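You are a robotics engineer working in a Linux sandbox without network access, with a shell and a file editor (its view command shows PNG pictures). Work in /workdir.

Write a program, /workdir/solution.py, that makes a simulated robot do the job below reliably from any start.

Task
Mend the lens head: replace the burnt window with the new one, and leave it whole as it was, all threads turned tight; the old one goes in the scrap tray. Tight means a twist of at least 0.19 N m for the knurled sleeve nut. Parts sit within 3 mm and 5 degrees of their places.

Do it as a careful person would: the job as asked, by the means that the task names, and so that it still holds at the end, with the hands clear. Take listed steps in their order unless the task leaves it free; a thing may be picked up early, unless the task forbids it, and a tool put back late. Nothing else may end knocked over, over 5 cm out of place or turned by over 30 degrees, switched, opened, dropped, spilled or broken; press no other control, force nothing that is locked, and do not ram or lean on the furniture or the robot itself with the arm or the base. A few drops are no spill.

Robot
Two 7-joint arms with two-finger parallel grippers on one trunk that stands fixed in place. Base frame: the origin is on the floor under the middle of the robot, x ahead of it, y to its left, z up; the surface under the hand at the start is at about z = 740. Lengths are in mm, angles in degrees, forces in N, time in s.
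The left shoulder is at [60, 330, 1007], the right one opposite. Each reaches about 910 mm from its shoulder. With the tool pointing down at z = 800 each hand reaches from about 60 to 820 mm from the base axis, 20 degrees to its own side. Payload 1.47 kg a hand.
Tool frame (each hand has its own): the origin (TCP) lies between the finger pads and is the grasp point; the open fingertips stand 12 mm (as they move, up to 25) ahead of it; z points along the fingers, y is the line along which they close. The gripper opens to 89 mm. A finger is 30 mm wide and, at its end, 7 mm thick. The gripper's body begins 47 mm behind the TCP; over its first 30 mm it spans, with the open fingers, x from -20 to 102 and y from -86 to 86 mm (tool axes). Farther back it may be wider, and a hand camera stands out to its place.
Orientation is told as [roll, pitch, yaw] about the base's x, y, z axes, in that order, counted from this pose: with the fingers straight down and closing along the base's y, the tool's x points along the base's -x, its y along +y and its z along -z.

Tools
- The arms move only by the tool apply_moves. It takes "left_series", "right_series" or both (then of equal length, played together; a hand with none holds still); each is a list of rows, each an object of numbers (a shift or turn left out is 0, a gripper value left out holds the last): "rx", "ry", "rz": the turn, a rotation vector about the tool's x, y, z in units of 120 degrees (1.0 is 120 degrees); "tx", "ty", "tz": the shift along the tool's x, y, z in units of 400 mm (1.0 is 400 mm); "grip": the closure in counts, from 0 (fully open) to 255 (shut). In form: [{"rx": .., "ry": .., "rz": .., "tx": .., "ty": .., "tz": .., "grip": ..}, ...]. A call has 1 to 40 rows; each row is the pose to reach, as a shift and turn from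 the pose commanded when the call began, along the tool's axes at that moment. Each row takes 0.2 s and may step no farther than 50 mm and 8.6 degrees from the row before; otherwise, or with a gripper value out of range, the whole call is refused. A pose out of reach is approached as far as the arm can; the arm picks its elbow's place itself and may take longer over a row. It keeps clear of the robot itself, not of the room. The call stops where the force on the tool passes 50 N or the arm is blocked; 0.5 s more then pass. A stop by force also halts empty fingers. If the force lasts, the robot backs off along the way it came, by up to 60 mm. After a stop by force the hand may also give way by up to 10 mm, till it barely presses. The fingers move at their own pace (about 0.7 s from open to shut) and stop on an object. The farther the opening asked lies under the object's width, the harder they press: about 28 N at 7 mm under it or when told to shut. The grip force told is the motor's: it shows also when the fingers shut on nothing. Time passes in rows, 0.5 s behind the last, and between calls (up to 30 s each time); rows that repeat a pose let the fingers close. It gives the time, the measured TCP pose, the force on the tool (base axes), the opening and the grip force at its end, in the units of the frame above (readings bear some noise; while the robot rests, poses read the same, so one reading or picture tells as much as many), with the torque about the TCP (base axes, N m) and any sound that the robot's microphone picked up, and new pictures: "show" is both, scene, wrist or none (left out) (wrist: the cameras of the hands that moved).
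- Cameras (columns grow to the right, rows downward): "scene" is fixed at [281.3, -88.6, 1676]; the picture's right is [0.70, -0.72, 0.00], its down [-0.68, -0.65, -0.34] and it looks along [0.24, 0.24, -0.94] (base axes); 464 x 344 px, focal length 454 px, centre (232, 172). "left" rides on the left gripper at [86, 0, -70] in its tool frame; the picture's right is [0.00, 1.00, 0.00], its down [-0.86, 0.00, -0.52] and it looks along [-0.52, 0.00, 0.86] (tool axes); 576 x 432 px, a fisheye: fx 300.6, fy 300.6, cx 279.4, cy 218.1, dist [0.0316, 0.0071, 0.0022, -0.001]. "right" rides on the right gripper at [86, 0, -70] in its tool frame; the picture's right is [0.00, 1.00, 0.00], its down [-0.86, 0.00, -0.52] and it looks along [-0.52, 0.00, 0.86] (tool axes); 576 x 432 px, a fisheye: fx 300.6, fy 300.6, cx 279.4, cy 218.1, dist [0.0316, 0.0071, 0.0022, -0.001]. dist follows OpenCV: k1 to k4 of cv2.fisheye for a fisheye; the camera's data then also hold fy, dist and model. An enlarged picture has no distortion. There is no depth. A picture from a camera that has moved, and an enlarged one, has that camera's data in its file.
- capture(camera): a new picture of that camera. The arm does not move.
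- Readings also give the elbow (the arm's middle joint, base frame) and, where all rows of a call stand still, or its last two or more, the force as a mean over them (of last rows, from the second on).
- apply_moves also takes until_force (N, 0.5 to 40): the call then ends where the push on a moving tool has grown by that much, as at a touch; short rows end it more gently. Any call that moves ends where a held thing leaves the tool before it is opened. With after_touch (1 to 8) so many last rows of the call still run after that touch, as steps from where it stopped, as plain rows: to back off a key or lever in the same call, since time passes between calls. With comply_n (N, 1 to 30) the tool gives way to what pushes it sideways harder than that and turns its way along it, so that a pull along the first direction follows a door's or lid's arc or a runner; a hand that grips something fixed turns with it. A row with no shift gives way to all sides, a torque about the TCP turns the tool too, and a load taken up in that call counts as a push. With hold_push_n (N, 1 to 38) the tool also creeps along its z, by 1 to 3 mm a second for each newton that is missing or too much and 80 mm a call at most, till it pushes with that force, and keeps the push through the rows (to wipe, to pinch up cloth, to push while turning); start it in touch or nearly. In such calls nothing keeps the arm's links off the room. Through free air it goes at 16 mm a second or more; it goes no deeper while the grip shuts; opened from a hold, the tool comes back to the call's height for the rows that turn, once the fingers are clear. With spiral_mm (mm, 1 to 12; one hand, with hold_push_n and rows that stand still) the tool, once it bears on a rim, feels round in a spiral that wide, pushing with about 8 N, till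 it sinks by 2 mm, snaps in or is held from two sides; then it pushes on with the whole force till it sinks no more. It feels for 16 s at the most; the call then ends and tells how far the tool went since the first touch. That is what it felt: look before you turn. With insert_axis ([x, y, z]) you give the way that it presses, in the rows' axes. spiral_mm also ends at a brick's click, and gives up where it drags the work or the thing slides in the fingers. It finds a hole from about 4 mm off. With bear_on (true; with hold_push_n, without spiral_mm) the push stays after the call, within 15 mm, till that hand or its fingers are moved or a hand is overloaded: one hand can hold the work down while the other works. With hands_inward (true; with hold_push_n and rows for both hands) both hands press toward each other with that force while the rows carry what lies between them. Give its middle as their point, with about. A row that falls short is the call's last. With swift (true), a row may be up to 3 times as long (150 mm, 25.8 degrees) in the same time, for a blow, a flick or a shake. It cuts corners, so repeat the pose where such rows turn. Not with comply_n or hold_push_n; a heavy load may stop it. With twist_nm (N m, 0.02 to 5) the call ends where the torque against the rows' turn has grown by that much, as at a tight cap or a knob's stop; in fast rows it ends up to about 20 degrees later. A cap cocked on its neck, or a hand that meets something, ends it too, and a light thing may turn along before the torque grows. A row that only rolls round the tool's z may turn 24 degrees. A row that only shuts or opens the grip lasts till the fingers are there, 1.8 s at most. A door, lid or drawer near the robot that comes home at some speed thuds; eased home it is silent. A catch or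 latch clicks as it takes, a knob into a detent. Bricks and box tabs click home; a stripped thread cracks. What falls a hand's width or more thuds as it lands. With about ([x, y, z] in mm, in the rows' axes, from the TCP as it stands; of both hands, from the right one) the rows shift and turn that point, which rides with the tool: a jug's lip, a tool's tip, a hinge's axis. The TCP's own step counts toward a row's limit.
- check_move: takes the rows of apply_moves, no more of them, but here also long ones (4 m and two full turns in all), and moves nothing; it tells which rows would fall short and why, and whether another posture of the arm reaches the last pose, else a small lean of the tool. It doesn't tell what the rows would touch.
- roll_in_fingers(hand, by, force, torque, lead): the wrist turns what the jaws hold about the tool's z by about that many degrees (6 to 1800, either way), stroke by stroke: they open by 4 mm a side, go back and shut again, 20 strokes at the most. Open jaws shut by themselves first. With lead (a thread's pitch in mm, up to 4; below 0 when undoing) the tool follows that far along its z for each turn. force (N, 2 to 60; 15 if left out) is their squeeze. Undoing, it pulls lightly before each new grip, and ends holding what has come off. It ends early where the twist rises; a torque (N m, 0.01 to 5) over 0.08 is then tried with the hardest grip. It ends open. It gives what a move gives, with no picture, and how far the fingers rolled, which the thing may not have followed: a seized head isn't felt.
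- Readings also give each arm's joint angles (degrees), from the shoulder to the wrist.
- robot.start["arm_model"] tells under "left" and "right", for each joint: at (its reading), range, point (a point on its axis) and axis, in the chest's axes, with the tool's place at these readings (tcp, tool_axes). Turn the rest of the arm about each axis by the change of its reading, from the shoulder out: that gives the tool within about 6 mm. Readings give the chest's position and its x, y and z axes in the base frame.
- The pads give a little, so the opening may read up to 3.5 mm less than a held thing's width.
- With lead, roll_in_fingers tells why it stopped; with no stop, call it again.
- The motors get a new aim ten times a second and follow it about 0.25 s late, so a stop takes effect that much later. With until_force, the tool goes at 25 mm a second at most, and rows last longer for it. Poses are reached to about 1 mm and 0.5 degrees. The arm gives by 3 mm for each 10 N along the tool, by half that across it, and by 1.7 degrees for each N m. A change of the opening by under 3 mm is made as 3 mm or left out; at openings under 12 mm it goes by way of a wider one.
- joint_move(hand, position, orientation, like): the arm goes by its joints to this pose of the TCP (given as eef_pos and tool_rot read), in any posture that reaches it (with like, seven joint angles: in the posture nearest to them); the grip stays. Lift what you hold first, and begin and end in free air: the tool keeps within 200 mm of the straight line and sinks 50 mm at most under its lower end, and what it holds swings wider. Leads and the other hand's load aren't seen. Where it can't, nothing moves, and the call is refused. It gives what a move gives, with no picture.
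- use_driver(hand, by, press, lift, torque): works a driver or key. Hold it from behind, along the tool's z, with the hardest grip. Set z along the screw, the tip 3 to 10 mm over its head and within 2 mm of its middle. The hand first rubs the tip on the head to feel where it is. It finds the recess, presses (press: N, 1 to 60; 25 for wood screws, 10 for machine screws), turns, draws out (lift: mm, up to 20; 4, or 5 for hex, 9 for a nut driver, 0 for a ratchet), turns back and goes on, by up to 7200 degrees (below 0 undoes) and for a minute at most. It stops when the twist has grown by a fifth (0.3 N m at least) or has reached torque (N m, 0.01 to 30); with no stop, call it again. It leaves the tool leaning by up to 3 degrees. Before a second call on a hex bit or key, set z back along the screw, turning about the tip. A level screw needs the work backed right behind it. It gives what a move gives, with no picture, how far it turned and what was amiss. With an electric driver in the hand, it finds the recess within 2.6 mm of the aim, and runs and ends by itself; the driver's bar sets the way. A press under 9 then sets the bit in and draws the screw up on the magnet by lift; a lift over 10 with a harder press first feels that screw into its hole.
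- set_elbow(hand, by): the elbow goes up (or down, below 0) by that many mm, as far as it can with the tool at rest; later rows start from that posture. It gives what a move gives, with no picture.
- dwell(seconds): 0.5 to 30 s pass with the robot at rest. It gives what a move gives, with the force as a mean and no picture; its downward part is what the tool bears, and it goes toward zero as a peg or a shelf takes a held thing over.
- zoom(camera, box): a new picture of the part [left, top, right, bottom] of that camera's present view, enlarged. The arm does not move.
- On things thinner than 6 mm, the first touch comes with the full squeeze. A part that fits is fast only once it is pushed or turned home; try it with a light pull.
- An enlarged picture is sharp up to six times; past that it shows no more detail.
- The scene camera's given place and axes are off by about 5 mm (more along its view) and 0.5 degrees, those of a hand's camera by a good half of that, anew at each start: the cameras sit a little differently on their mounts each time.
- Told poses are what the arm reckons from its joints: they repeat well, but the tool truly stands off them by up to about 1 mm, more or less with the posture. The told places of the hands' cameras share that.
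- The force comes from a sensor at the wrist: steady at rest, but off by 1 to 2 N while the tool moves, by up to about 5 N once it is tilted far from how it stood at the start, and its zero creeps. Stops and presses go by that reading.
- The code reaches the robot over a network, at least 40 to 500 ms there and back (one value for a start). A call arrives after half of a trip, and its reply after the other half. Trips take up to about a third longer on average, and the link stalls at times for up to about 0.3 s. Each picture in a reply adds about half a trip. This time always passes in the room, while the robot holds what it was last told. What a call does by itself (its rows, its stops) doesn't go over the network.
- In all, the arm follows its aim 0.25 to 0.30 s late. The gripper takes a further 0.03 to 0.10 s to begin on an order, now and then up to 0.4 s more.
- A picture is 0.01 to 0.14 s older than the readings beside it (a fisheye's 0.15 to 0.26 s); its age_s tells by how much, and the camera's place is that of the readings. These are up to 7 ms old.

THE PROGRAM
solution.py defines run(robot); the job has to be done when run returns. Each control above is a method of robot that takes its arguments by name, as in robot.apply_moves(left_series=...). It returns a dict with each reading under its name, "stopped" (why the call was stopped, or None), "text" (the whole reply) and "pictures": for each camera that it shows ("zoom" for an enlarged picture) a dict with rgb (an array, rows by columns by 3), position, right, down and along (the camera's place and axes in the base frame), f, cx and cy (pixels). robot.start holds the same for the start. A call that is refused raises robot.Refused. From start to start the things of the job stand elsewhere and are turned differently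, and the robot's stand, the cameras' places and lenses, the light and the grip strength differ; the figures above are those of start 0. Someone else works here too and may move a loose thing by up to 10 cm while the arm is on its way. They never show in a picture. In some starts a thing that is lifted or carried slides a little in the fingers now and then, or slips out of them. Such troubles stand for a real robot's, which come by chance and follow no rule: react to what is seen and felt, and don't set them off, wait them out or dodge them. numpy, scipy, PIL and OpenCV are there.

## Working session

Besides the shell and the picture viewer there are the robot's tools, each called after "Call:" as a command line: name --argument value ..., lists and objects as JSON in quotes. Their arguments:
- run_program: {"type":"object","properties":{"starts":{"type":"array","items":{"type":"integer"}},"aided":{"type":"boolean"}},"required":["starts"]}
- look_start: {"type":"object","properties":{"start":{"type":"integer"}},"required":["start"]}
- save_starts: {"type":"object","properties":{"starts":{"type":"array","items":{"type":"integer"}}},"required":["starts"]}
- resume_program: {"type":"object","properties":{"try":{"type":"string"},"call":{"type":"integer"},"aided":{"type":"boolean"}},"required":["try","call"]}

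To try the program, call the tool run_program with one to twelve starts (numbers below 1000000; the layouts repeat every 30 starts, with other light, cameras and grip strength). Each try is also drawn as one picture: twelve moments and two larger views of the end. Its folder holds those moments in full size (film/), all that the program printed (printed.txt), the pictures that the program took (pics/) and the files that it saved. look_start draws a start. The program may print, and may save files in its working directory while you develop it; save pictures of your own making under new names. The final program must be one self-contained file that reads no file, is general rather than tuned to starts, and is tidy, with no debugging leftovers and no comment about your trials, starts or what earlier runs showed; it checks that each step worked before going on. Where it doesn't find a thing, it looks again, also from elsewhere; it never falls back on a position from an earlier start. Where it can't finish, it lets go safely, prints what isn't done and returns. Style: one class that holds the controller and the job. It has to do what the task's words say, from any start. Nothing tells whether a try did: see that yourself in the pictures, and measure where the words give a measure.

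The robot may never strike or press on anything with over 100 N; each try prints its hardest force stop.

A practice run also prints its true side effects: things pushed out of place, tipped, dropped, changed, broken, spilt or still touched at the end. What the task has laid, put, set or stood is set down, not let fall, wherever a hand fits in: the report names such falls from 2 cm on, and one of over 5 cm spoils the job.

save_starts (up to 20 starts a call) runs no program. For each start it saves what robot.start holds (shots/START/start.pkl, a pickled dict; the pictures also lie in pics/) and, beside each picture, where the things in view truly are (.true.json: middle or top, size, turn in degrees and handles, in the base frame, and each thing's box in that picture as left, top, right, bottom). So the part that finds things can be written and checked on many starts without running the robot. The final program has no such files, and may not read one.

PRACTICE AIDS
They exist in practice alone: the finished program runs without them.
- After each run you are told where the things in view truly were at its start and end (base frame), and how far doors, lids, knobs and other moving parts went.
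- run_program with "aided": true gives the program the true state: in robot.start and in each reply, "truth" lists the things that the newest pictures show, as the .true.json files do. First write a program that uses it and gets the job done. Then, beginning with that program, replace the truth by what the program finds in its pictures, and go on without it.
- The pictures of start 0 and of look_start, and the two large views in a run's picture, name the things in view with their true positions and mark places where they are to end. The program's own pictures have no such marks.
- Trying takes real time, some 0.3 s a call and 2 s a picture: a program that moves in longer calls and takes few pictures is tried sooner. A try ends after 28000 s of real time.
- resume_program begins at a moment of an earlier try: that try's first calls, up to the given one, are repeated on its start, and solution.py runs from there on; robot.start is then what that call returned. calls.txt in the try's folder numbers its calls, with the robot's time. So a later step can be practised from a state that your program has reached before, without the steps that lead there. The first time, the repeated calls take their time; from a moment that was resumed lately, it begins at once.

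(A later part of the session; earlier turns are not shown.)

```bash
cd /workdir; sed -n 1,480p dev/mender.py
```

```text
"""Replaces the burnt window of a lens head with the new one and screws the head together again.

Every part is round, so it is found by fitting its outline to the edges in a hand camera's picture.
Lengths are in mm and angles in degrees; poses are in the base frame unless said otherwise.
"""
from types import SimpleNamespace as Record

import cv2
import numpy as np
from scipy.spatial.transform import Rotation

UP = np.array([0.0, 0.0, 1.0])
DOWNWARD = np.diag([-1.0, 1.0, -1.0])
SIDE = {'left': 1, 'right': -1}
SHOULDER = {hand: np.array([60.0, 330.0 * side, 1007.0]) for hand, side in SIDE.items()}
EASY_YAW = {'left': 55, 'right': -30}

# Half cross-sections of the parts, as (radius, height over the part's foot).
SOCKET = [(11.9, 6.7), (15.3, 6.7), (15.3, 0.8), (16.1, 0), (20.5, 0)]
WINDOW = [(0, 13.5), (11.9, 13.5), *SOCKET, (20.4, 12.8), (15, 13), (15, 17.6), (13.6, 19), (11.9, 19), (11.9, 16), (0, 16)]
OUTLINE = {
    'body': [(0, 15.2), (29.9, 15.2), (29.9, 55.5), (28, 57.5), (0, 57.5)],
    'neck': [(0, 0), (20.5, 0), (20.5, 15.5), (15, 15.5), (15, 20.1), (13.6, 21.5), (11.7, 21.5), (0, 21.5)],
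    'burnt': WINDOW,
    'new': WINDOW,
    'ring': [*SOCKET, (20.5, 12), (15, 12), (15, 16.6), (13.6, 18), (11.9, 18)],
    'nozzle': [*SOCKET, (20.5, 9.4), (19.5, 10.5), (15, 10.5), (7, 36), (3.8, 36)],
    'nut': [(16, 46), (21.7, 46), (21.7, 0), (26.9, 0), (26.9, 49.4), (25.4, 51), (16, 51)],
}
# From a part's foot up to the foot of the next one on the head; the tight nut reaches down over the others.
RISE = {'body': 57.5, 'neck': 15.5, 'burnt': 13, 'new': 13, 'ring': 12, 'nozzle': -35, 'nut': 51}
# From a part's foot up to the middle of the wall that the fingers take.
WAIST = {'burnt': 6.5, 'new': 6.5, 'ring': 6, 'nozzle': 5, 'nut': 28}
NAME = {'burnt': 'burnt window', 'new': 'new window', 'ring': 'air ring', 'nozzle': 'copper nozzle', 'nut': 'sleeve nut'}
PAIR = ('ring', 'nozzle')
TABLE_HEIGHT, BOARD_THICKNESS = 740, 12
PLATE = (130, 100, 15)
TRAY, TRAY_FLOOR = (110, 100, 28), 4
THREAD_PITCH, THREAD_LENGTH, STROKE, TIGHT = 1.5, 6.0, 300, 0.29

# Colours, as the lowest and highest (hue, saturation, value).
TINT = {
    'teal': ((160, 0.14, 0.15), (200, 0.5, 1)),
    'wood': ((26, 0.25, 0.35), (44, 0.56, 1)),
    'yellow': ((39, 0.6, 0.25), (62, 1, 1)),
    'blue': ((203, 0.15, 0.08), (242, 1, 1)),
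    'purple': ((235, 0.2, 0), (300, 1, 1)),
    'red': ((-20, 0.33, 0.06), (13, 1, 1)),
    'copper': ((13, 0.5, 0.08), (33, 1, 1)),
    'black': ((-60, 0, 0), (300, 0.45, 0.3)),
    'dull': ((-60, 0, 0.1), (300, 0.42, 1)),
    'grey': ((-60, 0, 0.25), (300, 0.17, 1)),
    'soot': ((15, 0, 0.1), (150, 0.45, 0.55)),
    'brown': ((15, 0.12, 0.12), (55, 0.6, 0.8)),
    'clear': ((160, 0.06, 0.2), (228, 0.5, 1)),
}
# The colours of each part's wall and glass, and the colour that gives it away from afar.
WALL = {'body': 'blue', 'neck': 'dull', 'burnt': 'dull', 'new': 'dull', 'ring': 'red', 'nozzle': 'copper', 'nut': 'black'}
GLASS = {'neck': 'purple', 'burnt': 'brown', 'new': 'clear'}
TELLTALE = {'burnt': 'soot', 'new': 'grey', 'ring': 'red', 'nozzle': 'copper', 'nut': 'black'}
FAINT_MATCH, GOOD_MATCH, CLEAR_MATCH = 0.42, 0.58, 0.68


def unit(vector):
    return vector / (np.linalg.norm(vector, axis=-1, keepdims=True) + 1e-12)


def turn(axis, degrees):
    return Rotation.from_rotvec(np.asarray(axis, float) * degrees, degrees=True).as_matrix()


def wrap(degrees):
    return (degrees + 180) % 360 - 180


def heading(vector):
    return np.degrees(np.arctan2(vector[1], vector[0]))


def angle_between(a, b):
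    return np.degrees(np.arccos(np.clip(a @ b, -1, 1)))


def apart(a, b):
    """Distance as seen from above."""
    return np.linalg.norm((a - b)[..., :2], axis=-1)


def frame_of(axis):
    side = unit(np.cross(axis, (1, 0, 0) if abs(axis[0]) < 0.8 else (0, 1, 0)))
    return np.column_stack([side, np.cross(axis, side), axis])


def lattice(reaches, steps):
    ticks = [np.arange(-(reach // step), reach // step + 1) * step for reach, step in zip(reaches, steps)]
    return np.stack(np.meshgrid(*ticks, indexing='ij'), -1).reshape(-1, len(ticks))


def attitude(yaw, pitch=0.0):
    """A tool that points down, turned by yaw, then tipped about its closing line; a pitch over 0 raises the camera."""
    return turn(UP, yaw) @ DOWNWARD @ turn((0, 1, 0), pitch)


def yaw_of(rotation):
    return heading(rotation[:, 1]) - 90


def fingertip(gap):
    """How far the fingertips stand ahead of the TCP."""
    return float(np.interp(gap, (30, 40, 47, 54, 68, 89), (24.7, 24.4, 23.1, 22.1, 19.6, 12.2)))


def counts(gap):
    return int(np.clip((88.8 - gap) / 0.348, 0, 255))


def tinted(rgb, tint):
    hsv = cv2.cvtColor(rgb.reshape(1, -1, 3).astype(np.float32) / 255, cv2.COLOR_RGB2HSV).reshape(rgb.shape)
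    hsv[..., 0] = (hsv[..., 0] + 60) % 360 - 60
    return np.all((hsv >= TINT[tint][0]) & (hsv <= TINT[tint][1]), axis=-1)


def sample(image, pixels):
    flat = pixels.reshape(-1, 2).astype(np.float32)
    places = np.resize(flat, (len(flat) // 1024 + 1, 1024, 2))
    values = cv2.remap(image, places, None, cv2.INTER_LINEAR).reshape(-1, image.shape[2])
    return values[:len(flat)].reshape(*pixels.shape[:-1], image.shape[2])


class Mender:
    """The controller and the job. A step whose check fails raises RuntimeError; the job then takes stock and goes on."""

    def __init__(self, robot):
        self.robot = robot
        self.readings = dict(robot.start)
        self.models, self.lens = {}, {}
        self.mount = {hand: np.zeros(3) for hand in SIDE}
        self.calibrated = set()
        self.hand = None
        self.board_height = TABLE_HEIGHT + BOARD_THICKNESS
        self.head = self.plate = self.tray = None
        self.teal, self.wood = np.zeros((2, *self.cells(0).shape[:2]), np.uint8)
        self.inland = self.cluttered = None
        self.board = self.backdrop = np.zeros((0, 3))
        self.window = 'burnt'
        self.stack = self.chain('nut')
        self.top = self.askew = self.load = self.grip = None
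        self.loose = {}
        self.scrapped = self.tight = self.fell_in = False
        self.troubles, self.blocked = [], []

    # ------------------------------------------------------------------ shapes

    @staticmethod
    def body(parts, foot, axis=UP):
        """Parts that sit on one another, with the place of the lowest one's foot and their axis."""
        return Record(parts=tuple(parts), foot=np.array(foot, float), axis=unit(np.array(axis, float)), match=0.0)

    def model(self, parts):
        """The creases, the flanks and the filled cross-section of parts that sit on one another."""
        if parts not in self.models:
            solid = np.zeros((640, 128), np.uint8)
            corners, flanks, base = set(), [], 0.0
            for index, part in enumerate(parts):
                outline = np.array(OUTLINE[part], float) + (0, base)
                cv2.fillPoly(solid, [np.round(outline * 4 + (0, 16)).astype(np.int32)], 1)
                corners |= {(r, z) for r, z in outline if r > 0}
                for a, b in zip(outline, np.roll(outline, -1, 0)):
                    count = int(np.linalg.norm(b - a) / 1.5) if a[0] + b[0] else 0
                    normal = unit(np.array([b[1] - a[1], a[0] - b[0]]))
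                    flanks += [(*(a + (b - a) * (k + 0.5) / count), *normal, index) for k in range(count)]
                base += RISE[part]
            creases = [(r, z, angle) for r, z in sorted(corners)
                       for angle in np.linspace(0, 2 * np.pi, int(r * 3) + 16, endpoint=False)]
            radius, height = np.max(list(corners), axis=0)
            self.models[parts] = Record(solid=cv2.erode(solid, np.ones((3, 3))) > 0, creases=np.array(creases),
                                        flanks=np.array(flanks), radius=radius, height=height,
                                        extent=np.hypot(radius, height / 2))
        return self.models[parts]

    def centre(self, body):
        return body.foot + body.axis * self.model(body.parts).height / 2

    def centred(self, parts, centre, axis):
        return self.body(parts, centre - axis * self.model(parts).height / 2, axis)

    def flipped(self, body):
        return self.centred(body.parts, self.centre(body), -body.axis)

    def hull(self, body):
        """Points on a body's creases; its outermost points are among them."""
        r, z, angle = self.model(body.parts).creases.T
        return np.column_stack([r * np.cos(angle), r * np.sin(angle), z]) @ frame_of(body.axis).T + body.foot

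    def skin(self, body):
        """Points spread over a body's surface, with their normals, radii and the index of their part."""
        frame = frame_of(body.axis)
        r, z, outward, upward, index = np.repeat(self.model(body.parts).flanks, 20, axis=0).T
        cos, sin = np.cos(np.arange(len(r)) * 0.32), np.sin(np.arange(len(r)) * 0.32)
        points = np.column_stack([r * cos, r * sin, z]) @ frame.T + body.foot
        return points, np.column_stack([outward * cos, outward * sin, upward]) @ frame.T, r, index

    def chain(self, top):
        """The parts of the head from its body up to this one."""
        order = ('body', 'neck', top if top in ('burnt', 'new') else self.window, 'ring', 'nozzle', 'nut')
        return order[:order.index(top) + 1]

    def seated(self, parts):
        """These parts in their place on the head."""
        return self.body(parts, self.head + UP * sum(RISE[part] for part in self.chain(parts[0])[:-1]))

    @staticmethod
    def finger_boxes(gap, tip):
        inner = gap / 2
        boxes = [((-15, inner, tip - 30), (15, inner + 8, tip)), ((-18, inner, -47), (18, inner + 30, tip - 30))]
        return boxes + [((low[0], -high[1], low[2]), (high[0], -low[1], high[2])) for low, high in boxes]

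    @staticmethod
    def rectangle(centre, size, yaw, step=4.0):
        """Points along the sides of a level rectangle, and the directions of those sides."""
        points, tangents = [], []
        for length, width, way in (size[0], size[1], yaw), (size[1], size[0], yaw + 90):
            along, across = turn(UP, way).T[:2]
            for offset in (-width / 2, width / 2):
                ticks = lattice((length / 2,), (step,))
                points.append(centre + offset * across + ticks * along)
                tangents.append(np.ones_like(ticks) * along)
        return np.vstack(points), np.vstack(tangents)

    # ------------------------------------------------------------------ pictures

    def view(self, picture, hand, distance=np.inf):
        """A picture of things this far off made ready for matching: its camera, its log brightness and the way of its edges."""
        position, rotation = self.pose(hand)
        smooth = max(1.0, 0.25 * picture['f'] / distance)
        shade = cv2.GaussianBlur(np.log(picture['rgb'].astype(np.float32) + 25), (0, 0), smooth)
        gx, gy = cv2.Sobel(shade, cv2.CV_32F, 1, 0) / 8, cv2.Sobel(shade, cv2.CV_32F, 0, 1) / 8
        tensor = np.dstack([(gx * gx - gy * gy).sum(2), (2 * gx * gy).sum(2), (gx * gx + gy * gy).sum(2)])
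        tensor = cv2.GaussianBlur(tensor, (0, 0), 0.8 * smooth)
        noise = 4 * float(np.median(tensor[..., 2])) + 1e-4 / smooth ** 2
        return Record(picture=picture, colour=cv2.blur(picture['rgb'], (3, 3)), shade=shade, noise=noise ** 0.5,
                      grain={0: tensor[..., :2] / (tensor[..., 2:] + noise)},
                      eye=picture['position'] + rotation @ self.mount[hand],
                      axes=np.array([picture[key] for key in ('right', 'down', 'along')]),
                      position=position, rotation=rotation, gap=self.gap(hand))

    def look(self, hand, centre=None, radius=None):
        """The hand camera's whole view, or an enlarged one of the ball round a point."""
        if centre is None or hand not in self.lens:
            self.lens[hand] = self.view(self.call('capture', camera=hand)['pictures'][hand], hand)
        lens = self.lens[hand]
        if centre is None:
            return lens
        position, rotation = self.pose(hand)
        target = lens.position + lens.rotation @ rotation.T @ (centre - position)
        size = np.array(lens.shade.shape[1::-1])
        distance = np.linalg.norm(target - lens.eye)
        half = np.clip(lens.picture['f'] * np.arcsin(min(radius / distance, 1)), 40, 150)
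        middle = np.clip(self.project(lens, target), half + 1, size - half - 1)
        box = [int(edge) for edge in (*(middle - half), *(middle + half))]
        return self.view(self.call('zoom', camera=hand, box=box)['pictures']['zoom'], hand, distance)

    @staticmethod
    def project(view, points):
        picture, local = view.picture, (points - view.eye) @ view.axes.T
        if picture.get('model') == 'fisheye':
            radial = np.linalg.norm(local[..., :2], axis=-1) + 1e-9
            angle = np.minimum(np.arctan2(radial, local[..., 2]), 1.5)
            scale = angle * np.polyval([*picture['dist'][::-1], 1], angle ** 2) / radial
        else:
            scale = 1 / np.maximum(local[..., 2], 1.0)
        focal = (picture['f'], picture.get('fy', picture['f']))
        return local[..., :2] * scale[..., None] * focal + (picture['cx'], picture['cy'])

    def magnification(self, view, point):
        """Pixels for each mm at this point."""
        across = frame_of(unit(point - view.eye)).T[:2]
        return np.linalg.norm(self.project(view, point + across) - self.project(view, point), axis=1).mean()

    @staticmethod
    def along_sight(view, point, height):
        """Where the line of sight through a point passes this height."""
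        return view.eye + (point - view.eye) * (height - view.eye[2]) / (point[..., 2:] - view.eye[2])

    def in_frame(self, view, points):
        pixels = self.project(view, points)
        return np.all((pixels > 3) & (pixels < np.array(view.shade.shape[1::-1]) - 4), axis=1)

    def in_sight(self, view, points, bodies):
        """Which points lie in the picture, hidden neither by the gripper nor by these bodies."""
        seen = self.in_frame(view, points)
        eye, rays = (view.eye - view.position) @ view.rotation, (points - view.eye) @ view.rotation + 1e-9
        for low, high in np.array(self.finger_boxes(view.gap, fingertip(view.gap)) + [((-20, -86, -77), (40, 86, -47))]):
            cuts = np.sort([(low - 0.7 - eye) / rays, (high + 0.7 - eye) / rays], axis=0)
            seen &= (cuts[0].max(1) > np.minimum(cuts[1].min(1), 1)) | (cuts[1].min(1) < 0)
        for body in bodies:
            model, frame = self.model(body.parts), frame_of(body.axis)
            start = (points - body.foot) @ frame
            way = unit((view.eye - body.foot) @ frame - start)
            nearest = ((UP * model.height / 2 - start) * way).sum(1)
            passing = np.linalg.norm(start + way * nearest[:, None] - UP * model.height / 2, axis=1)
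            near = seen & (passing < model.extent)
            lengths = np.maximum(nearest[near] - model.extent, 0.6)[:, None] + np.arange(0, 2 * model.extent, 1.3)
            x, y, z = (start[near, k, None] + way[near, k, None] * lengths for k in range(3))
            column = np.minimum(np.sqrt(x * x + y * y) * 4 + 0.5, 127).astype(int)
            seen[near] = ~model.solid[np.clip(z * 4 + 16.5, 0, 639).astype(int), column].any(1)
        return seen

    def contour(self, view, body, cover=(), thin=1):
        """Points and directions of those creases and silhouettes of a body that a view shows."""
        model, frame = self.model(body.parts), frame_of(body.axis)
        r, z, angle = model.creases[::thin].T
        points = [np.column_stack([r * np.cos(angle), r * np.sin(angle), z])]
        tangents = [np.column_stack([-np.sin(angle), np.cos(angle), 0 * z])]
        eye = (view.eye - body.foot) @ frame
        r, z, outward, upward, _ = model.flanks[model.flanks[:, 2] > 0.1][::thin].T
        cosine = (r - upward * (eye[2] - z) / outward) / (np.hypot(*eye[:2]) + 1e-9)
        for side in (-1, 1):
            angle = np.arctan2(eye[1], eye[0]) + side * np.arccos(np.clip(cosine, -1, 1))
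            cos, sin, grazed = np.cos(angle), np.sin(angle), abs(cosine) < 1
            points.append(np.column_stack([r * cos, r * sin, z])[grazed])
            tangents.append(np.column_stack([-upward * cos, -upward * sin, outward])[grazed])
        points, tangents = np.vstack(points) @ frame.T + body.foot, np.vstack(tangents) @ frame.T
        seen = self.in_sight(view, points, [body, *cover])
        return points[seen], tangents[seen]

    def agreement(self, view, points, tangents, shifts=np.zeros((1, 3)), blur=0.0):
        """How well the picture's edges run along a contour at each of these shifts, from -1 to 1."""
        if len(points) < 20:
            return np.zeros(len(shifts))
        sigma = round(2 * blur * self.magnification(view, points.mean(0))) / 2
        if sigma not in view.grain:
            view.grain[sigma] = cv2.GaussianBlur(view.grain[0], (0, 0), sigma)
        x, y = unit(self.project(view, points + 0.3 * tangents) - self.project(view, points)).T
        grain = sample(view.grain[sigma], self.project(view, points + shifts[:, None]))
        return (grain[..., 0] * (y * y - x * x) - grain[..., 1] * 2 * x * y).mean(1)

    def nearest_edges(self, view, pixels, normals, span):
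        """For each pixel, the way along its normal to the likeliest edge within span, and how clear that edge is."""
        steps = np.arange(-np.ceil(span) - 1, np.ceil(span) + 1.1, 0.5)
        strip = sample(view.shade, pixels[:, None] + steps[:, None] * normals[:, None])
        slope, steps = np.linalg.norm(strip[:, 2:] - strip[:, :-2], axis=2), steps[2:-2]
        before, here, after = slope[:, :-2], slope[:, 1:-1], slope[:, 2:]
        merit = (here >= before) * (here > after) * here / (here + 3 * view.noise) * np.exp(-(steps / span) ** 2)
        best = np.arange(len(pixels)), merit.argmax(1)
        bend = np.maximum(2 * here[best] - before[best] - after[best], 1e-9)
        offsets = steps[best[1]] + np.clip(0.25 * (after[best] - before[best]) / bend, -0.3, 0.3)
        return offsets, (merit[best] > 0) * here[best] ** 2 / (here[best] ** 2 + 4 * view.noise ** 2)

    def fit(self, view, guess, cover, lean):
        """Pulls a body onto the edges of a view; its axis may give by about lean degrees."""
        body, scale = self.body(guess.parts, guess.foot, guess.axis), self.magnification(view, self.centre(guess))
        stiffness = 1 / np.radians(max(lean, 1e-3))
        prior = np.diag([0.05, 0.05, 0.05, stiffness, stiffness])
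        for reach in (2.0, 1.6, 1.2, 0.9, 0.7, 0.5, 0.5):
            points, tangents = self.contour(view, body, cover)
            if len(points) < 40:
                return body
            pixels, centre, across = self.project(view, points), self.centre(body), frame_of(body.axis)[:, :2]
            normals = unit(self.project(view, points + 0.3 * tangents) - pixels)[:, ::-1] * (1, -1)
            offsets, trust = self.nearest_edges(view, pixels, normals, np.clip(reach * scale, 2, 30))
            pull = np.column_stack([((self.project(view, points + 0.1 * way) - pixels) * normals).sum(1) for way in np.eye(3)])
            design = np.hstack([pull, np.cross(points - centre, pull) @ across]) / (0.1 * scale)
            back, change = np.r_[0, 0, 0, np.cross(body.axis, guess.axis) @ across * stiffness], np.zeros(5)
            for _ in range(4):
                weights = 2.5 * np.sqrt(trust) / (1 + ((offsets / scale - design @ change) / (0.3 * reach)) ** 2)
                change = np.linalg.lstsq(np.vstack([design * weights[:, None], prior]),
                                         np.r_[offsets / scale * weights, back], rcond=None)[0]
            body = self.centred(body.parts, centre + change[:3], Rotation.from_rotvec(across @ change[3:]).apply(body.axis))
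        framed = self.in_frame(view, self.hull(body)).mean()
        body.match = float(self.agreement(view, *self.contour(view, body, cover))[0] * min(framed / 0.6, 1))
        return body

    def best_fit(self, view, guesses, reach, depth, lean=0.0, cover=()):
        """The best fit near any of the guesses: within reach across the view, depth along it and lean degrees."""
        step, seeds = max(1.0, reach / 10), []
        for guess in guesses:
            centre = self.centre(guess)
            sight = frame_of(unit(centre - view.eye))
            offsets = lattice((reach, reach, depth), (step, step, 3 * step))
            for tilt in lattice((lean, lean), (9, 9)):
                axis = turn(frame_of(guess.axis)[:, :2] @ tilt, 1) @ guess.axis
                contour = self.contour(view, self.centred(guess.parts, centre, axis), cover, thin=3)
                scores = self.agreement(view, *contour, offsets @ sight.T, 0.35 * step)
                for _ in range(3):
                    best = offsets[scores.argmax()]
                    seeds.append((scores.max(), self.centred(guess.parts, centre + sight @ best, axis)))
                    scores[np.linalg.norm((offsets - best) / (1, 1, 3), axis=1) < 1.5 * step] = -1
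        seeds.sort(key=lambda seed: -seed[0])
        found = max((self.fit(view, seed, cover, lean) for _, seed in seeds[:4 + len(seeds) // 10]), key=lambda b: b.match)
        return max(found, self.fit(view, found, cover, lean), key=lambda b: b.match)

    def right_colours(self, view, body, cover):
        """Whether each part's wall has its colour, and no glass has more of another glass's colour than of its own."""
        points, normals, radii, index = self.skin(body)
        seen = (unit(view.eye - points) * normals).sum(1) > 0.35
        seen[seen] = self.in_sight(view, points[seen], [body, *cover])
        colours = sample(view.colour, self.project(view, points))
        for k, part in enumerate(body.parts):
            wall = seen & (index == k) & ((radii > 13) | (part == body.parts[-1] and part not in GLASS))
            glass = seen & (index == k) & (radii > 4.5) & (radii < 10.5)
            if wall.sum() >= 12 and tinted(colours[wall], WALL[part]).mean() < 0.35:
                return False
            if part in GLASS and glass.sum() >= 12:
                shares = {owner: tinted(colours[glass], tint).mean() for owner, tint in GLASS.items()}
                if shares[part] < max(shares.values()) - 0.1:
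                    return False
        return True

    def recognise(self, view, guesses, reach, depth, lean=0.0, cover=(), least=GOOD_MATCH):
        """The best fit if both its edges and its colours bear it out, else None."""
        body = self.best_fit(view, guesses, reach, depth, lean, cover)
        return body if body.match > least and self.right_colours(view, body, cover) else None

    @staticmethod
    def clear(find):
        return find is not None and find.match > CLEAR_MATCH

    @staticmethod
    def better(find, rival, margin=0.0):
        """The first of two finds, unless its rival fits better by a margin; either may be None."""
        return rival if rival and (not find or rival.match > find.match + margin) else find

    def watch(self, hand, body, reach=10, lean=0.0, cover=()):
        """A body as an enlarged picture shows it now, or None. A faint match counts if nothing round about fits better."""
        centre, extent = self.centre(body), self.model(body.parts).extent
        near = self.recognise(self.look(hand, centre, extent + reach), [body], reach, max(reach, 10), lean, cover, FAINT_MATCH)
        if self.clear(near):
            return near
        view = self.look(hand, centre, extent + 30)
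        least = max(self.fit(view, near, cover, lean).match + 0.04, FAINT_MATCH) if near else GOOD_MATCH
        guesses = [body, self.flipped(body)] if body.parts in self.loose else [body]
        return self.recognise(view, guesses, 30, 20, 3 * lean, cover, least) or near

    def identify(self, view, part, place, support, cover):
        """A part about this line of sight, however it is turned; the less likely a pose, the better it has to fit."""
        lying = 117 if part == 'nozzle' else 90
        found, merit, coloured = None, GOOD_MATCH, False
        for tilts, lean, handicap in ((0, 180), 0.5, 0), ((lying,), 9, 0.02), (range(15, 180, 15), 9, 0.08):
            if merit > 0.8 or len(tilts) > 2 and not coloured:
                break
            guesses = []
            for tilt in tilts:
                for yaw in np.linspace(0, 360, int(23 * np.sin(np.radians(tilt))) + 1, endpoint=False):
                    axis = turn(UP, yaw) @ turn((0, 1, 0), tilt) @ UP
                    under = self.hull(self.centred((part,), np.zeros(3), axis))[:, 2].min()
                    guesses.append(self.centred((part,), self.along_sight(view, place, support - under), axis))
            rough = self.best_fit(view, guesses, 18, 16, 0.9 * lean, cover)
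            coloured = coloured or self.right_colours(view, rough, cover)
            body = self.recognise(view, [rough, self.flipped(rough)], 5, 6, lean, cover, merit + handicap)
            if body:
                found, merit = body, body.match - handicap
        return found

    @staticmethod
    def cells(height):
        """A level grid, 3 mm fine, over all that the arms reach."""
        return (lattice((450, 600, 0), (3, 3, 1)) + (480, 0, height)).reshape(301, 401, 3)

    def floor_plan(self, view, height):
        """The picture laid flat on a level plane: the cells, their colours and which of them the picture shows."""
        cells = self.cells(height)
        shown = self.in_sight(view, cells.reshape(-1, 3), []).reshape(cells.shape[:2])
        return cells, sample(view.colour, self.project(view, cells)), shown

    @staticmethod
    def largest_patch(mask):
        mask = cv2.morphologyEx(mask.astype(np.uint8), cv2.MORPH_OPEN, np.ones((3, 3)))
        count, labels, stats, _ = cv2.connectedComponentsWithStats(mask)
        return labels == 1 + stats[1:, cv2.CC_STAT_AREA].argmax() if count > 1 else mask > 0

    @staticmethod
    def depth_in(mask):
        """For each cell, how far it lies inside a region."""
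        return 3 * cv2.distanceTransform(mask.astype(np.uint8), cv2.DIST_L2, 5)

    def map_board(self, view):
        """Adds to the map of the board and of the bare table; what covers the table behind the board counts as a slope."""
        cells, colours, shown = self.floor_plan(view, self.board_height)
        self.teal |= self.largest_patch(tinted(colours, 'teal') & shown)
```

```bash
cd /workdir; sed -n 480,950p dev/mender.py
```

```text
        self.teal |= self.largest_patch(tinted(colours, 'teal') & shown)
        self.wood |= cv2.morphologyEx((tinted(colours, 'wood') & shown).astype(np.uint8), cv2.MORPH_OPEN, np.ones((5, 5)))
        if not self.teal.any():
            return False
        corners = cv2.boxPoints(cv2.minAreaRect(cv2.findNonZero(self.teal))).round().astype(np.int32)
        board = cv2.fillConvexPoly(np.zeros_like(self.teal), corners, 1)
        self.inland = self.depth_in(board) - self.depth_in(1 - board)
        self.board = cells[::2, ::2][board[::2, ::2] > 0]
        covered = self.depth_in(1 - (board | self.wood))
        self.cluttered = self.depth_in(covered < 36) < 36
        slope = cells + UP * (2 * covered[..., None] - BOARD_THICKNESS)
        self.backdrop = slope[(covered > 36) & (covered < 135) & (cells[..., 0] > self.board[:, 0].mean())][::5]
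        return True

    def map_plate(self, view):
        """Notes how the plate under the head is turned."""
        shifts = lattice((6, 6, 0), (1, 1, 1))
        self.plate = max(range(0, 180, 2), key=lambda yaw: self.agreement(
            view, *self.rectangle(self.head + UP * PLATE[2], PLATE, yaw), shifts, 1.0).max())

    def map_tray(self, view, cover=()):
        """Notes the middle of the tray's floor and the way of its long side, if the view shows the tray."""
        height = self.board_height + TRAY[2]
        cells, colours, shown = self.floor_plan(view, height)
        patch = self.largest_patch(tinted(colours, 'yellow') & shown)
        if not 600 < patch.sum() < 2400:
            return False
        middle, _, yaw = cv2.minAreaRect(cells[patch][:, :2].astype(np.float32))
        rim, shifts, fits = np.r_[middle, height], lattice((21, 21, 0), (1.5, 1.5, 1)), []
        for way in (yaw + lattice((6,), (3,)) + (0, 90)).ravel():
            points, tangents = self.rectangle(rim, TRAY, way)
            seen = self.in_sight(view, points, cover)
            scores = self.agreement(view, points[seen], tangents[seen], shifts, 1.0)
            fits.append((scores.max(), way, shifts[scores.argmax()]))
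        score, way, shift = max(fits, key=lambda fit: fit[0])
        if score > 0.35:
            self.tray = Record(floor=rim + shift - UP * (TRAY[2] - TRAY_FLOOR), yaw=way)
        return score > 0.35

    def sweep(self, view, parts):
        """The three places on the board at which these parts, standing upright, fit a view best."""
        places = self.cells(self.board_height)[self.inland > 0]
        tiles = np.round(places[:, 0] / 60) * 100 + np.round(places[:, 1] / 60)
        scores = np.zeros(len(places))
        for tile in np.unique(tiles):
            middle = places[tiles == tile].mean(0)
            contour = self.contour(view, self.body(parts, middle), thin=4)
            if len(contour[0]) > 50:
                scores[tiles == tile] = self.agreement(view, *contour, places[tiles == tile] - middle, 1.2)
        return self.peaks(places, scores, 3, 0.1)

    @staticmethod
    def peaks(places, merit, count, least):
        """The places of highest merit that lie well apart."""
        best, merit = [], merit.copy()
        while len(best) < count and merit.max() > least:
            best.append(places[merit.argmax()])
            merit[apart(places, best[-1]) < 35] = 0
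        return best

    def likely_places(self, view, part):
        """Places on the board's plane, best first, behind which a small thing of this part's colour shows."""
        cells, colours, shown = self.floor_plan(view, self.board_height)
        shown[shown] = self.in_sight(view, cells[shown], self.known_bodies())
        shown = cv2.erode(shown.astype(np.uint8), np.ones((3, 3))) > 0

        def spread(values, mm):
            return cv2.GaussianBlur(values.astype(np.float32), (0, 0), mm / 3)

        grain = sample(view.grain[0], self.project(view, cells)) * shown[..., None]
        roundness = spread(np.linalg.norm(grain, axis=2), 12) - np.linalg.norm(spread(grain, 12), axis=2)
        merit = spread(tinted(colours, TELLTALE[part]) & shown, 10) * roundness * ~self.cluttered
        on_plate = self.ground(self.along_sight(view, cells, self.board_height + PLATE[2]), 8) > self.board_height
        merit[on_plate | (self.inland < -10)] *= 0.3
        return self.peaks(cells.reshape(-1, 3), merit.ravel(), 6, 0.003)

    def ground(self, points, margin=0.0):
        """The height of the plate, the board or the table under each point, with the first two grown by a margin."""
        index = np.clip((points - self.cells(0)[0, 0])[..., :2] / 3 + 0.5, 0, np.subtract(self.inland.shape, 1)).astype(int)
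        on_board = self.inland[index[..., 0], index[..., 1]] > -margin
        on_plate = np.all(abs((points - self.head) @ turn(UP, self.plate))[..., :2] < np.divide(PLATE[:2], 2) + margin, axis=-1)
        return self.board_height + np.where(on_plate, PLATE[2], np.where(on_board, 0, -BOARD_THICKNESS))

    def on_ground(self, body):
        """Whether a body neither hangs in the air nor sinks into the ground."""
        points = self.hull(body)
        return (points[:, 2] - self.ground(points, 8)).min() < 9 and (points[:, 2] - self.ground(points, -8)).min() > -8

    def in_tray(self, body):
        if self.tray is None:
            return False
        offset = (self.centre(body) - self.tray.floor) @ turn(UP, self.tray.yaw)
        return bool(np.all(abs(offset[:2]) < np.array(TRAY[:2]) / 2 - 12)) and self.hull(body)[:, 2].min() < self.tray.floor[2] + 8

    # ------------------------------------------------------------------ motion

    def call(self, control, **arguments):
        reply = getattr(self.robot, control)(**arguments)
        self.readings.update(reply)
        return reply

    def pose(self, hand):
        rotation = Rotation.from_euler('xyz', self.readings[hand + '_tool_rot'], degrees=True).as_matrix() @ DOWNWARD
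        return np.array(self.readings[hand + '_eef_pos'], float), rotation

    def gap(self, hand):
        return self.readings[hand + '_finger_gap']

    def wound(self, hand):
        """The last joint's angle, counted in the sense of a turn about the tool's z."""
        return -SIDE[hand] * self.readings[hand + '_joint angles'][6]

    def play(self, hand, rows, **stop):
        """Runs rows; tells whether the stop that was asked for ended them. Any other stop is a trouble."""
        stopped = self.call('apply_moves', **{hand + '_series': rows}, **stop)['stopped']
        if stopped and not (stop and ('as much as was asked' in stopped or 'torque grew' in stopped)):
            raise RuntimeError(f'the {hand} hand was stopped: {stopped}')
        return bool(stopped)

    def rows(self, hand, poses):
        position, rotation = self.pose(hand)
        rows, spin = [], np.zeros(3)
        for place, turned in poses:
            vector = Rotation.from_matrix(rotation.T @ turned).as_rotvec(degrees=True)
            spin = min(vector, vector - 360 * unit(vector), key=lambda choice: np.linalg.norm(choice - spin))
            values = (*(place - position) @ rotation / 400, *spin / 120)
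            rows.append({key: float(value) for key, value in zip(('tx', 'ty', 'tz', 'rx', 'ry', 'rz'), values)})
        return rows

    def move(self, hand, position, rotation=None, pace=None, **stop):
        """Goes straight to a pose at pace mm a row, more gently with a load."""
        start, held = self.pose(hand)
        swing = Rotation.from_matrix(held.T @ (held if rotation is None else rotation)).as_rotvec(degrees=True)
        pace = pace or (22 if self.load else 42)
        count = int(np.clip(np.ceil(max(np.linalg.norm(position - start) / pace, np.linalg.norm(swing) / 8)), 1, 39))
        rows = self.rows(hand, [(start + (position - start) * k / count, held @ turn(swing, k / count))
                                for k in range(1, count + 1)])
        return self.play(hand, rows + rows[-1:], **stop)

    def settle(self, hand, position, rotation):
        """Corrects the pose in small moves till it is met closely."""
        for _ in range(3):
            miss = position - self.pose(hand)[0]
            if np.hypot(*miss[:2]) < 0.8 and abs(miss[2]) < 1.2:
                return
            self.move(hand, position, rotation, pace=10)
        if np.linalg.norm(position - self.pose(hand)[0]) > 2.5:
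            raise RuntimeError(f'the {hand} hand does not reach its pose')

    def roll(self, hand, degrees, advance=0.0, pace=23.5, **stop):
        """Turns the tool about its z, advancing along it."""
        count = int(np.clip(np.ceil(abs(degrees) / pace), 1, 39))
        rows = [{'rz': float(degrees * k / count / 120), 'tz': float(advance * k / count / 400)} for k in range(1, count + 1)]
        return self.play(hand, rows + rows[-1:], **stop)

    def open_to(self, hand, gap):
        if abs(self.gap(hand) - gap) > 2:
            self.play(hand, [{'grip': counts(gap)}])

    def shut_on(self, hand, width):
        self.play(hand, [{'grip': 255}])
        self.grip = self.gap(hand)
        if not width - 4.5 < self.grip < width + 3:
            raise RuntimeError(f'the fingers shut to {self.grip} mm, not on a part of {width:.0f} mm')

    def easy_yaw(self, hand):
        """The yaw in which a hand works by preference; it changes with each trouble, to give a fresh view."""
        return EASY_YAW[hand] + SIDE[hand] * (0, 30, 15, 45)[len(self.troubles) % 4]

    def home(self, hand):
        return attitude(self.easy_yaw(hand))

    def roll_for(self, hand, position, rotation):
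        """The turn of the plumb tool that leads to a pose within the last joint's range, and that joint's angle there."""
        here, held = self.pose(hand)
        bearing, wound = heading(here - SHOULDER[hand]), self.wound(hand)
        if held[2, 2] > -0.98:
            wound += wrap(bearing - yaw_of(held) + 180 - wound)
        swung = wound + wrap(heading(position - SHOULDER[hand]) - bearing)
        shortest = wrap(yaw_of(held) - yaw_of(rotation))
        if abs(shortest) < 20:
            return shortest, swung + shortest
        return wrap(swung + shortest) - swung, wrap(swung + shortest)

    def known_bodies(self):
        bodies = list(self.loose.values())
        return bodies if self.head is None else [self.body(self.stack, self.head), *bodies]

    def obstacles(self, but=()):
        """Points on everything known that stands on the table, but for these parts."""
        clouds = [self.board]
        for body in self.known_bodies():
            points, _, _, index = self.skin(body)
            clouds.append(points[np.isin(index, [k for k, part in enumerate(body.parts) if part not in but])][::3])
        if self.head is not None:
            cells = np.pad(lattice((PLATE[0] / 2, PLATE[1] / 2), (5, 5)), ((0, 0), (0, 1)))
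            clouds.append(self.head + UP * PLATE[2] + cells @ turn(UP, self.plate).T)
        if self.tray is not None:
            for inset in (-6, 2, 10):
                size = np.subtract(TRAY[:2], inset)
                clouds.append(self.rectangle(self.tray.floor + UP * (TRAY[2] - TRAY_FLOOR), size, self.tray.yaw)[0])
        return np.vstack(clouds)

    def clearance(self, obstacles, position, rotation, gap, tip):
        """The least distance of the gripper and the wrist from the obstacles that rise above the fingertips; below 0 inside."""
        lowest = position[2] + tip * rotation[2, 2] - 15 * abs(rotation[2, 0])
        local = (obstacles[obstacles[:, 2] > lowest - 0.5] - position) @ rotation
        boxes = [*self.finger_boxes(gap, tip), ((-20, -86, -77), (102, 86, -47)), ((-45, -86, -150), (115, 86, -77)),
                 ((-55, -55, -330), (55, 55, -150))]
        outside = np.array([np.maximum(low - local, local - high) for low, high in np.array(boxes)])
        return (np.linalg.norm(np.maximum(outside, 0), axis=2) + np.minimum(outside.max(2), 0)).min(initial=99)

    def route(self, hand, position, rotation):
        """The legs to a pose, each as (position, rotation, roll): up, round, across above everything, and down."""
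        here, held = self.pose(hand)
        if apart(position, here) < 12 and Rotation.from_matrix(held.T @ rotation).magnitude() < 0.25:
            return [(position, rotation, 0)]
        hanging = 30.0
        if self.load:
            hanging = max(hanging, *(-(self.hull(self.load) @ turned[2]).min() for turned in (held, rotation)))
        tallest = self.board_height + 170 if self.head is None else self.obstacles()[:, 2].max()
        height = tallest + hanging + 17
        above = np.r_[here[:2], max(here[2], height)]
        legs = [(above, held, 0)] if here[2] < height - 3 else []
        roll = self.roll_for(hand, position, rotation)[0]
        if abs(roll) > 45:
            if held[2, 2] > -0.99:
                held = attitude(yaw_of(held))
                legs.append((above, held, 0))
            legs.append((above, held @ turn(UP, roll), roll))
        if position[2] < height - 3:
            legs.append((np.r_[position[:2], height], rotation, 0))
        return legs + [(position, rotation, 0)]

    def reaches(self, hand, position, rotation):
        self.use(hand)
        poses = []
        for place, turned, roll in self.route(hand, position, rotation):
            poses += [(place, turned @ turn(UP, -roll * k / 4)) for k in ((3, 2, 1, 0) if roll else (0,))]
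        return 'fall short' not in self.robot.check_move(**{hand + '_series': self.rows(hand, poses)})['text']

    def travel(self, hand, position, rotation):
        """Goes to a pose over the top of everything; an arm that falls short tries again with its elbow up."""
        self.use(hand)
        for _ in range(2):
            for place, turned, roll in self.route(hand, position, rotation):
                if roll:
                    self.roll(hand, roll)
                else:
                    self.move(hand, place, turned)
                if apart(place, position) < 1 and np.linalg.norm(place - self.pose(hand)[0]) > 8:
                    self.call('set_elbow', hand=hand, by=150)
                    break
            else:
                return
        raise RuntimeError(f'the {hand} hand does not reach its pose')

    def retire(self, hand):
        """Takes a hand up and out to its own side."""
        rest = np.array([330, 380 * SIDE[hand], self.board_height + 310])
        self.hand = hand
        self.travel(hand, rest, attitude(50 * SIDE[hand]))
        self.hand = None

    def use(self, hand):
        """Leaves the room over the board to one hand."""
        if self.hand not in (None, hand):
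            self.retire(self.hand)
        self.hand = hand

    def hands_for(self, point):
        """The hands that reach a point: the right one first, unless it has to stretch."""
        stretch = {hand: apart(point, SHOULDER[hand]) for hand in SIDE}
        hands = sorted(SIDE, key=lambda hand: (stretch[hand] > 660, hand != 'right'))
        return [hand for hand in hands if stretch[hand] < 730]

    # ------------------------------------------------------------------ finding things

    def find_head(self):
        """Looks over the table, from one place after another, till the head is seen."""
        self.head = None
        for x, y in (440, -40), (440, -230), (420, 130), (560, -60), (320, -40):
            self.travel('right', np.array([x, y, self.board_height + 290]), attitude(-15))
            wide = self.look('right')
            if not self.map_board(wide):
                continue
            for parts in dict.fromkeys([self.stack, *map(self.chain, ('neck', 'new', 'nozzle', 'nut'))]):
                for place in self.sweep(wide, parts):
                    seen = self.watch('right', self.body(parts, place), 15)
                    if seen and abs(seen.foot[2] - self.board_height) < 25:
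                        self.head = seen.foot
                        return self.map_plate(wide)
        raise RuntimeError('the lens head is not to be seen')

    def circle_head(self, hand):
        """Views the head all round the tool's z; corrects its place and the camera's, and tells by how much the views disagreed."""
        self.travel(hand, self.head + UP * 185, self.home(hand))
        sightings, design = [], []
        for k in range(3):
            if k:
                self.roll(hand, -105 * SIDE[hand])
            seen = self.watch(hand, self.body(self.stack, self.head), 18, lean=0.3)
            if not seen:
                raise RuntimeError('the lens head is not where it was')
            sightings.append(seen.foot)
            design.append(np.hstack([np.eye(2), -self.pose(hand)[1][:2, :2]]))
        sightings, design = np.array(sightings), np.vstack(design)
        solution = np.linalg.lstsq(design, sightings[:, :2].ravel(), rcond=None)[0]
        self.mount[hand][:2] = np.clip(self.mount[hand][:2] + solution[2:], -12, 12)
        self.head = np.r_[solution[:2], sightings[:, 2].mean()]
        return abs(design @ solution - sightings[:, :2].ravel()).max()

    def calibrate(self, hand):
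        """Finds how the hand's camera really sits on its mount."""
        if all(self.circle_head(hand) > allowed for allowed in (0.8, 1.2, 1.6)):
            raise RuntimeError('the lens head does not stand still')
        if not self.calibrated:
            self.board_height = self.feel_height(hand)
        self.mount[hand][2] += self.head[2] - self.board_height
        self.head[2] = self.board_height
        self.calibrated.add(hand)

    def feel_height(self, hand):
        """The height of the head's foot, from a light touch on the top of the nut."""
        nut_top = self.hull(self.seated(('nut',)))[:, 2].max()
        self.settle(hand, np.r_[self.head[:2], nut_top + 65], self.pose(hand)[1])
        self.open_to(hand, 38)
        tip = fingertip(self.gap(hand))
        self.move(hand, np.r_[self.head[:2], nut_top + tip + 14], pace=8, until_force=4)
        touched = self.move(hand, np.r_[self.head[:2], nut_top + tip - 14], pace=2, until_force=3)
        felt = self.pose(hand)[0][2] - tip
        self.move(hand, np.r_[self.head[:2], nut_top + 65])
        if not touched or abs(felt - nut_top) > 12:
            raise RuntimeError('the top of the nut was not felt')
        return self.head[2] + felt - nut_top

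    def inspect(self, hand):
        """Looks at the head from above: where it stands, and which part is uppermost and how that sits."""
        for again in False, True:
            self.travel(hand, self.head + UP * 195, self.home(hand))
            view = self.look(hand, self.head + UP * 90, 72)
            base = self.recognise(view, [self.body(('body',), self.head)], 14, 8, cover=[self.body(self.chain('nut'), self.head)])
            if base:
                self.head = self.along_sight(view, base.foot, self.head[2])
            if base or again:
                break
            self.find_head()
            self.head[2] = self.board_height
        self.loose.pop(self.askew, None)
        self.askew, self.top = None, self.uppermost(view)
        part, = self.top.parts
        offset = self.top.foot - self.seated((part,)).foot
        play = THREAD_LENGTH + 2 if part == 'nut' else 0
        sits = np.hypot(*offset[:2]) < 7 and offset[2] < play + 2.5 and angle_between(self.top.axis, UP) < 4
        self.stack = self.chain(part)
        self.forget(self.stack)
        if not sits and part != 'neck':
            self.stack, self.askew = self.stack[:-1], (part,)
            self.loose[self.askew] = self.top

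    def uppermost(self, view):
        """The part that lies on top of the head, on its seat or not."""
        for part in self.chain('nut')[:0:-1]:
            if self.place_of(part):
                continue
            seat, cover = self.seated((part,)), self.enclosed(part)
            top = self.better(self.recognise(view, [seat], 3, 0, 0.3, cover), self.recognise(view, [seat], 10, 12, 9, cover), 0.04)
            if part != 'neck' and not self.clear(top):
                support = seat.foot + UP * (25 if part == 'nut' else 2)
                place = support + UP * self.model(seat.parts).height * 0.6
                top = self.better(top, self.identify(view, part, place, support[2], []), 0.08)
            if top and self.centre(top)[2] > self.centre(seat)[2] - 3:
                return top
        raise RuntimeError('what sits on the head is not to be made out')

    def enclosed(self, part):
        """What a part on the head has inside it."""
        return [self.body(self.chain('nozzle'), self.head)] if part == 'nut' else []

    def survey(self, wanted):
        """Looks over the board, from more and more places, till the tray and the wanted parts are clearly seen."""
        earlier = {parts[-1]: body for parts, body in self.loose.items() if parts[-1] in wanted}
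        self.forget(wanted)
        self.tray = None
        stands = [(-10, 0, 0), (30, -170, -25), (30, 170, 25), (-110, -60, 0), (-20, 0, 180), (-60, -300, -40), (-60, 300, 55)]
        for number, (x, y, yaw) in enumerate(stands):
            hand = 'left' if y > 100 else 'right'
            position, rotation = self.head + (x, y, 270), attitude(yaw + (self.easy_yaw(hand) - EASY_YAW[hand]) / 2)
            if number and not self.reaches(hand, position, rotation):
                continue
            self.travel(hand, position, rotation)
            wide = self.look(hand)
            self.map_board(wide)
            if number == 0:
                self.map_plate(wide)
            if self.tray is None:
                self.map_tray(wide)
            for part in sorted(wanted, key=lambda part: part not in earlier):
                if not self.clear(self.place_of(part)):
                    self.spot(hand, wide, part, earlier.get(part) if number == 0 else None)
            if self.tray and all(self.clear(self.place_of(part)) for part in wanted):
                return

    def spot(self, hand, wide, part, earlier):
        """Searches one view for a part, first where it was last known to be, and notes the best find so far."""
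        best = self.place_of(part)
        self.forget((part,))
        others, places = self.known_bodies(), self.likely_places(wide, part)
        for place in [self.centre(earlier), *places] if earlier else places:
            place = self.along_sight(wide, place, self.board_height + 20)
            view = self.look(hand, place, 62)
            body = self.identify(view, part, place, self.ground(place), others)
            if body and part in PAIR:
                body = self.paired(view, body, others)
            if not (body and self.on_ground(body) and self.hands_for(body.foot)):
                continue
            rivals = [other for other in others if not set(other.parts) & set(body.parts)]
            if all(np.linalg.norm(self.centre(body) - self.centre(other)) > 8 for other in rivals):
                if self.clear(body) or self.ground(body.foot, 20) >= self.board_height:
                    best = self.better(best, body)
                if self.clear(best):
                    break
        if best:
            self.forget(best.parts)
            self.loose[best.parts] = best

    def paired(self, view, body, others):
        """The ring or the nozzle together with the other one, if the view shows them joined; else the part alone."""
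        foot = body.foot - body.axis * (RISE['ring'] if body.parts == ('nozzle',) else 0)
        cover = [other for other in others if other.parts[0] not in PAIR]
        pair = self.recognise(view, [self.body(PAIR, foot, body.axis)], 2, 3, 3, cover, max(body.match - 0.15, GOOD_MATCH))
        return pair if pair and self.on_ground(pair) else body

    def forget(self, parts):
        self.loose = {key: body for key, body in self.loose.items() if not set(key) & set(parts)}

    def place_of(self, part):
        """The loose body that a part belongs to, if it is known."""
        return next((body for parts, body in self.loose.items() if part in parts), None)

    def take_stock(self):
        """Finds out anew where everything is."""
        if self.head is None or not self.calibrated:
            self.find_head()
            self.calibrate('right')
        self.inspect('right')
        absent = [part for part in ('nut', 'nozzle', 'ring', 'new', 'burnt') if part not in self.stack + (self.askew or ())]
        self.survey([part for part in absent if not (part == 'burnt' and self.scrapped)])

    # ------------------------------------------------------------------ handling

    def held(self, hand, rotation=None):
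        """The load in the base frame, or as it would hang about the TCP in another rotation."""
        position, rotation = self.pose(hand) if rotation is None else (np.zeros(3), rotation)
        return self.body(self.load.parts, position + rotation @ self.load.foot, rotation @ self.load.axis)

    def note_load(self, hand, body):
        position, rotation = self.pose(hand)
        self.load = self.body(body.parts, (body.foot - position) @ rotation, body.axis @ rotation)

    def check_load(self, hand):
        """Sees how the load sits in the fingers now."""
        body = self.watch(hand, self.held(hand), 6, lean=9)
        if not body:
            raise RuntimeError(f'the {NAME[self.load.parts[0]]} is not in the fingers as it was')
        self.note_load(hand, body)

    def grip_place(self, body, grasp):
        """Where the TCP goes to take a body, so that the fingers stay off the ground at the pick and at the set-down."""
        middle = self.centre(body) if grasp.endwise else body.foot + body.axis * WAIST[body.parts[0]]
        around, tip = (self.hull(body) - middle) @ grasp.rotation, fingertip(grasp.width)
```

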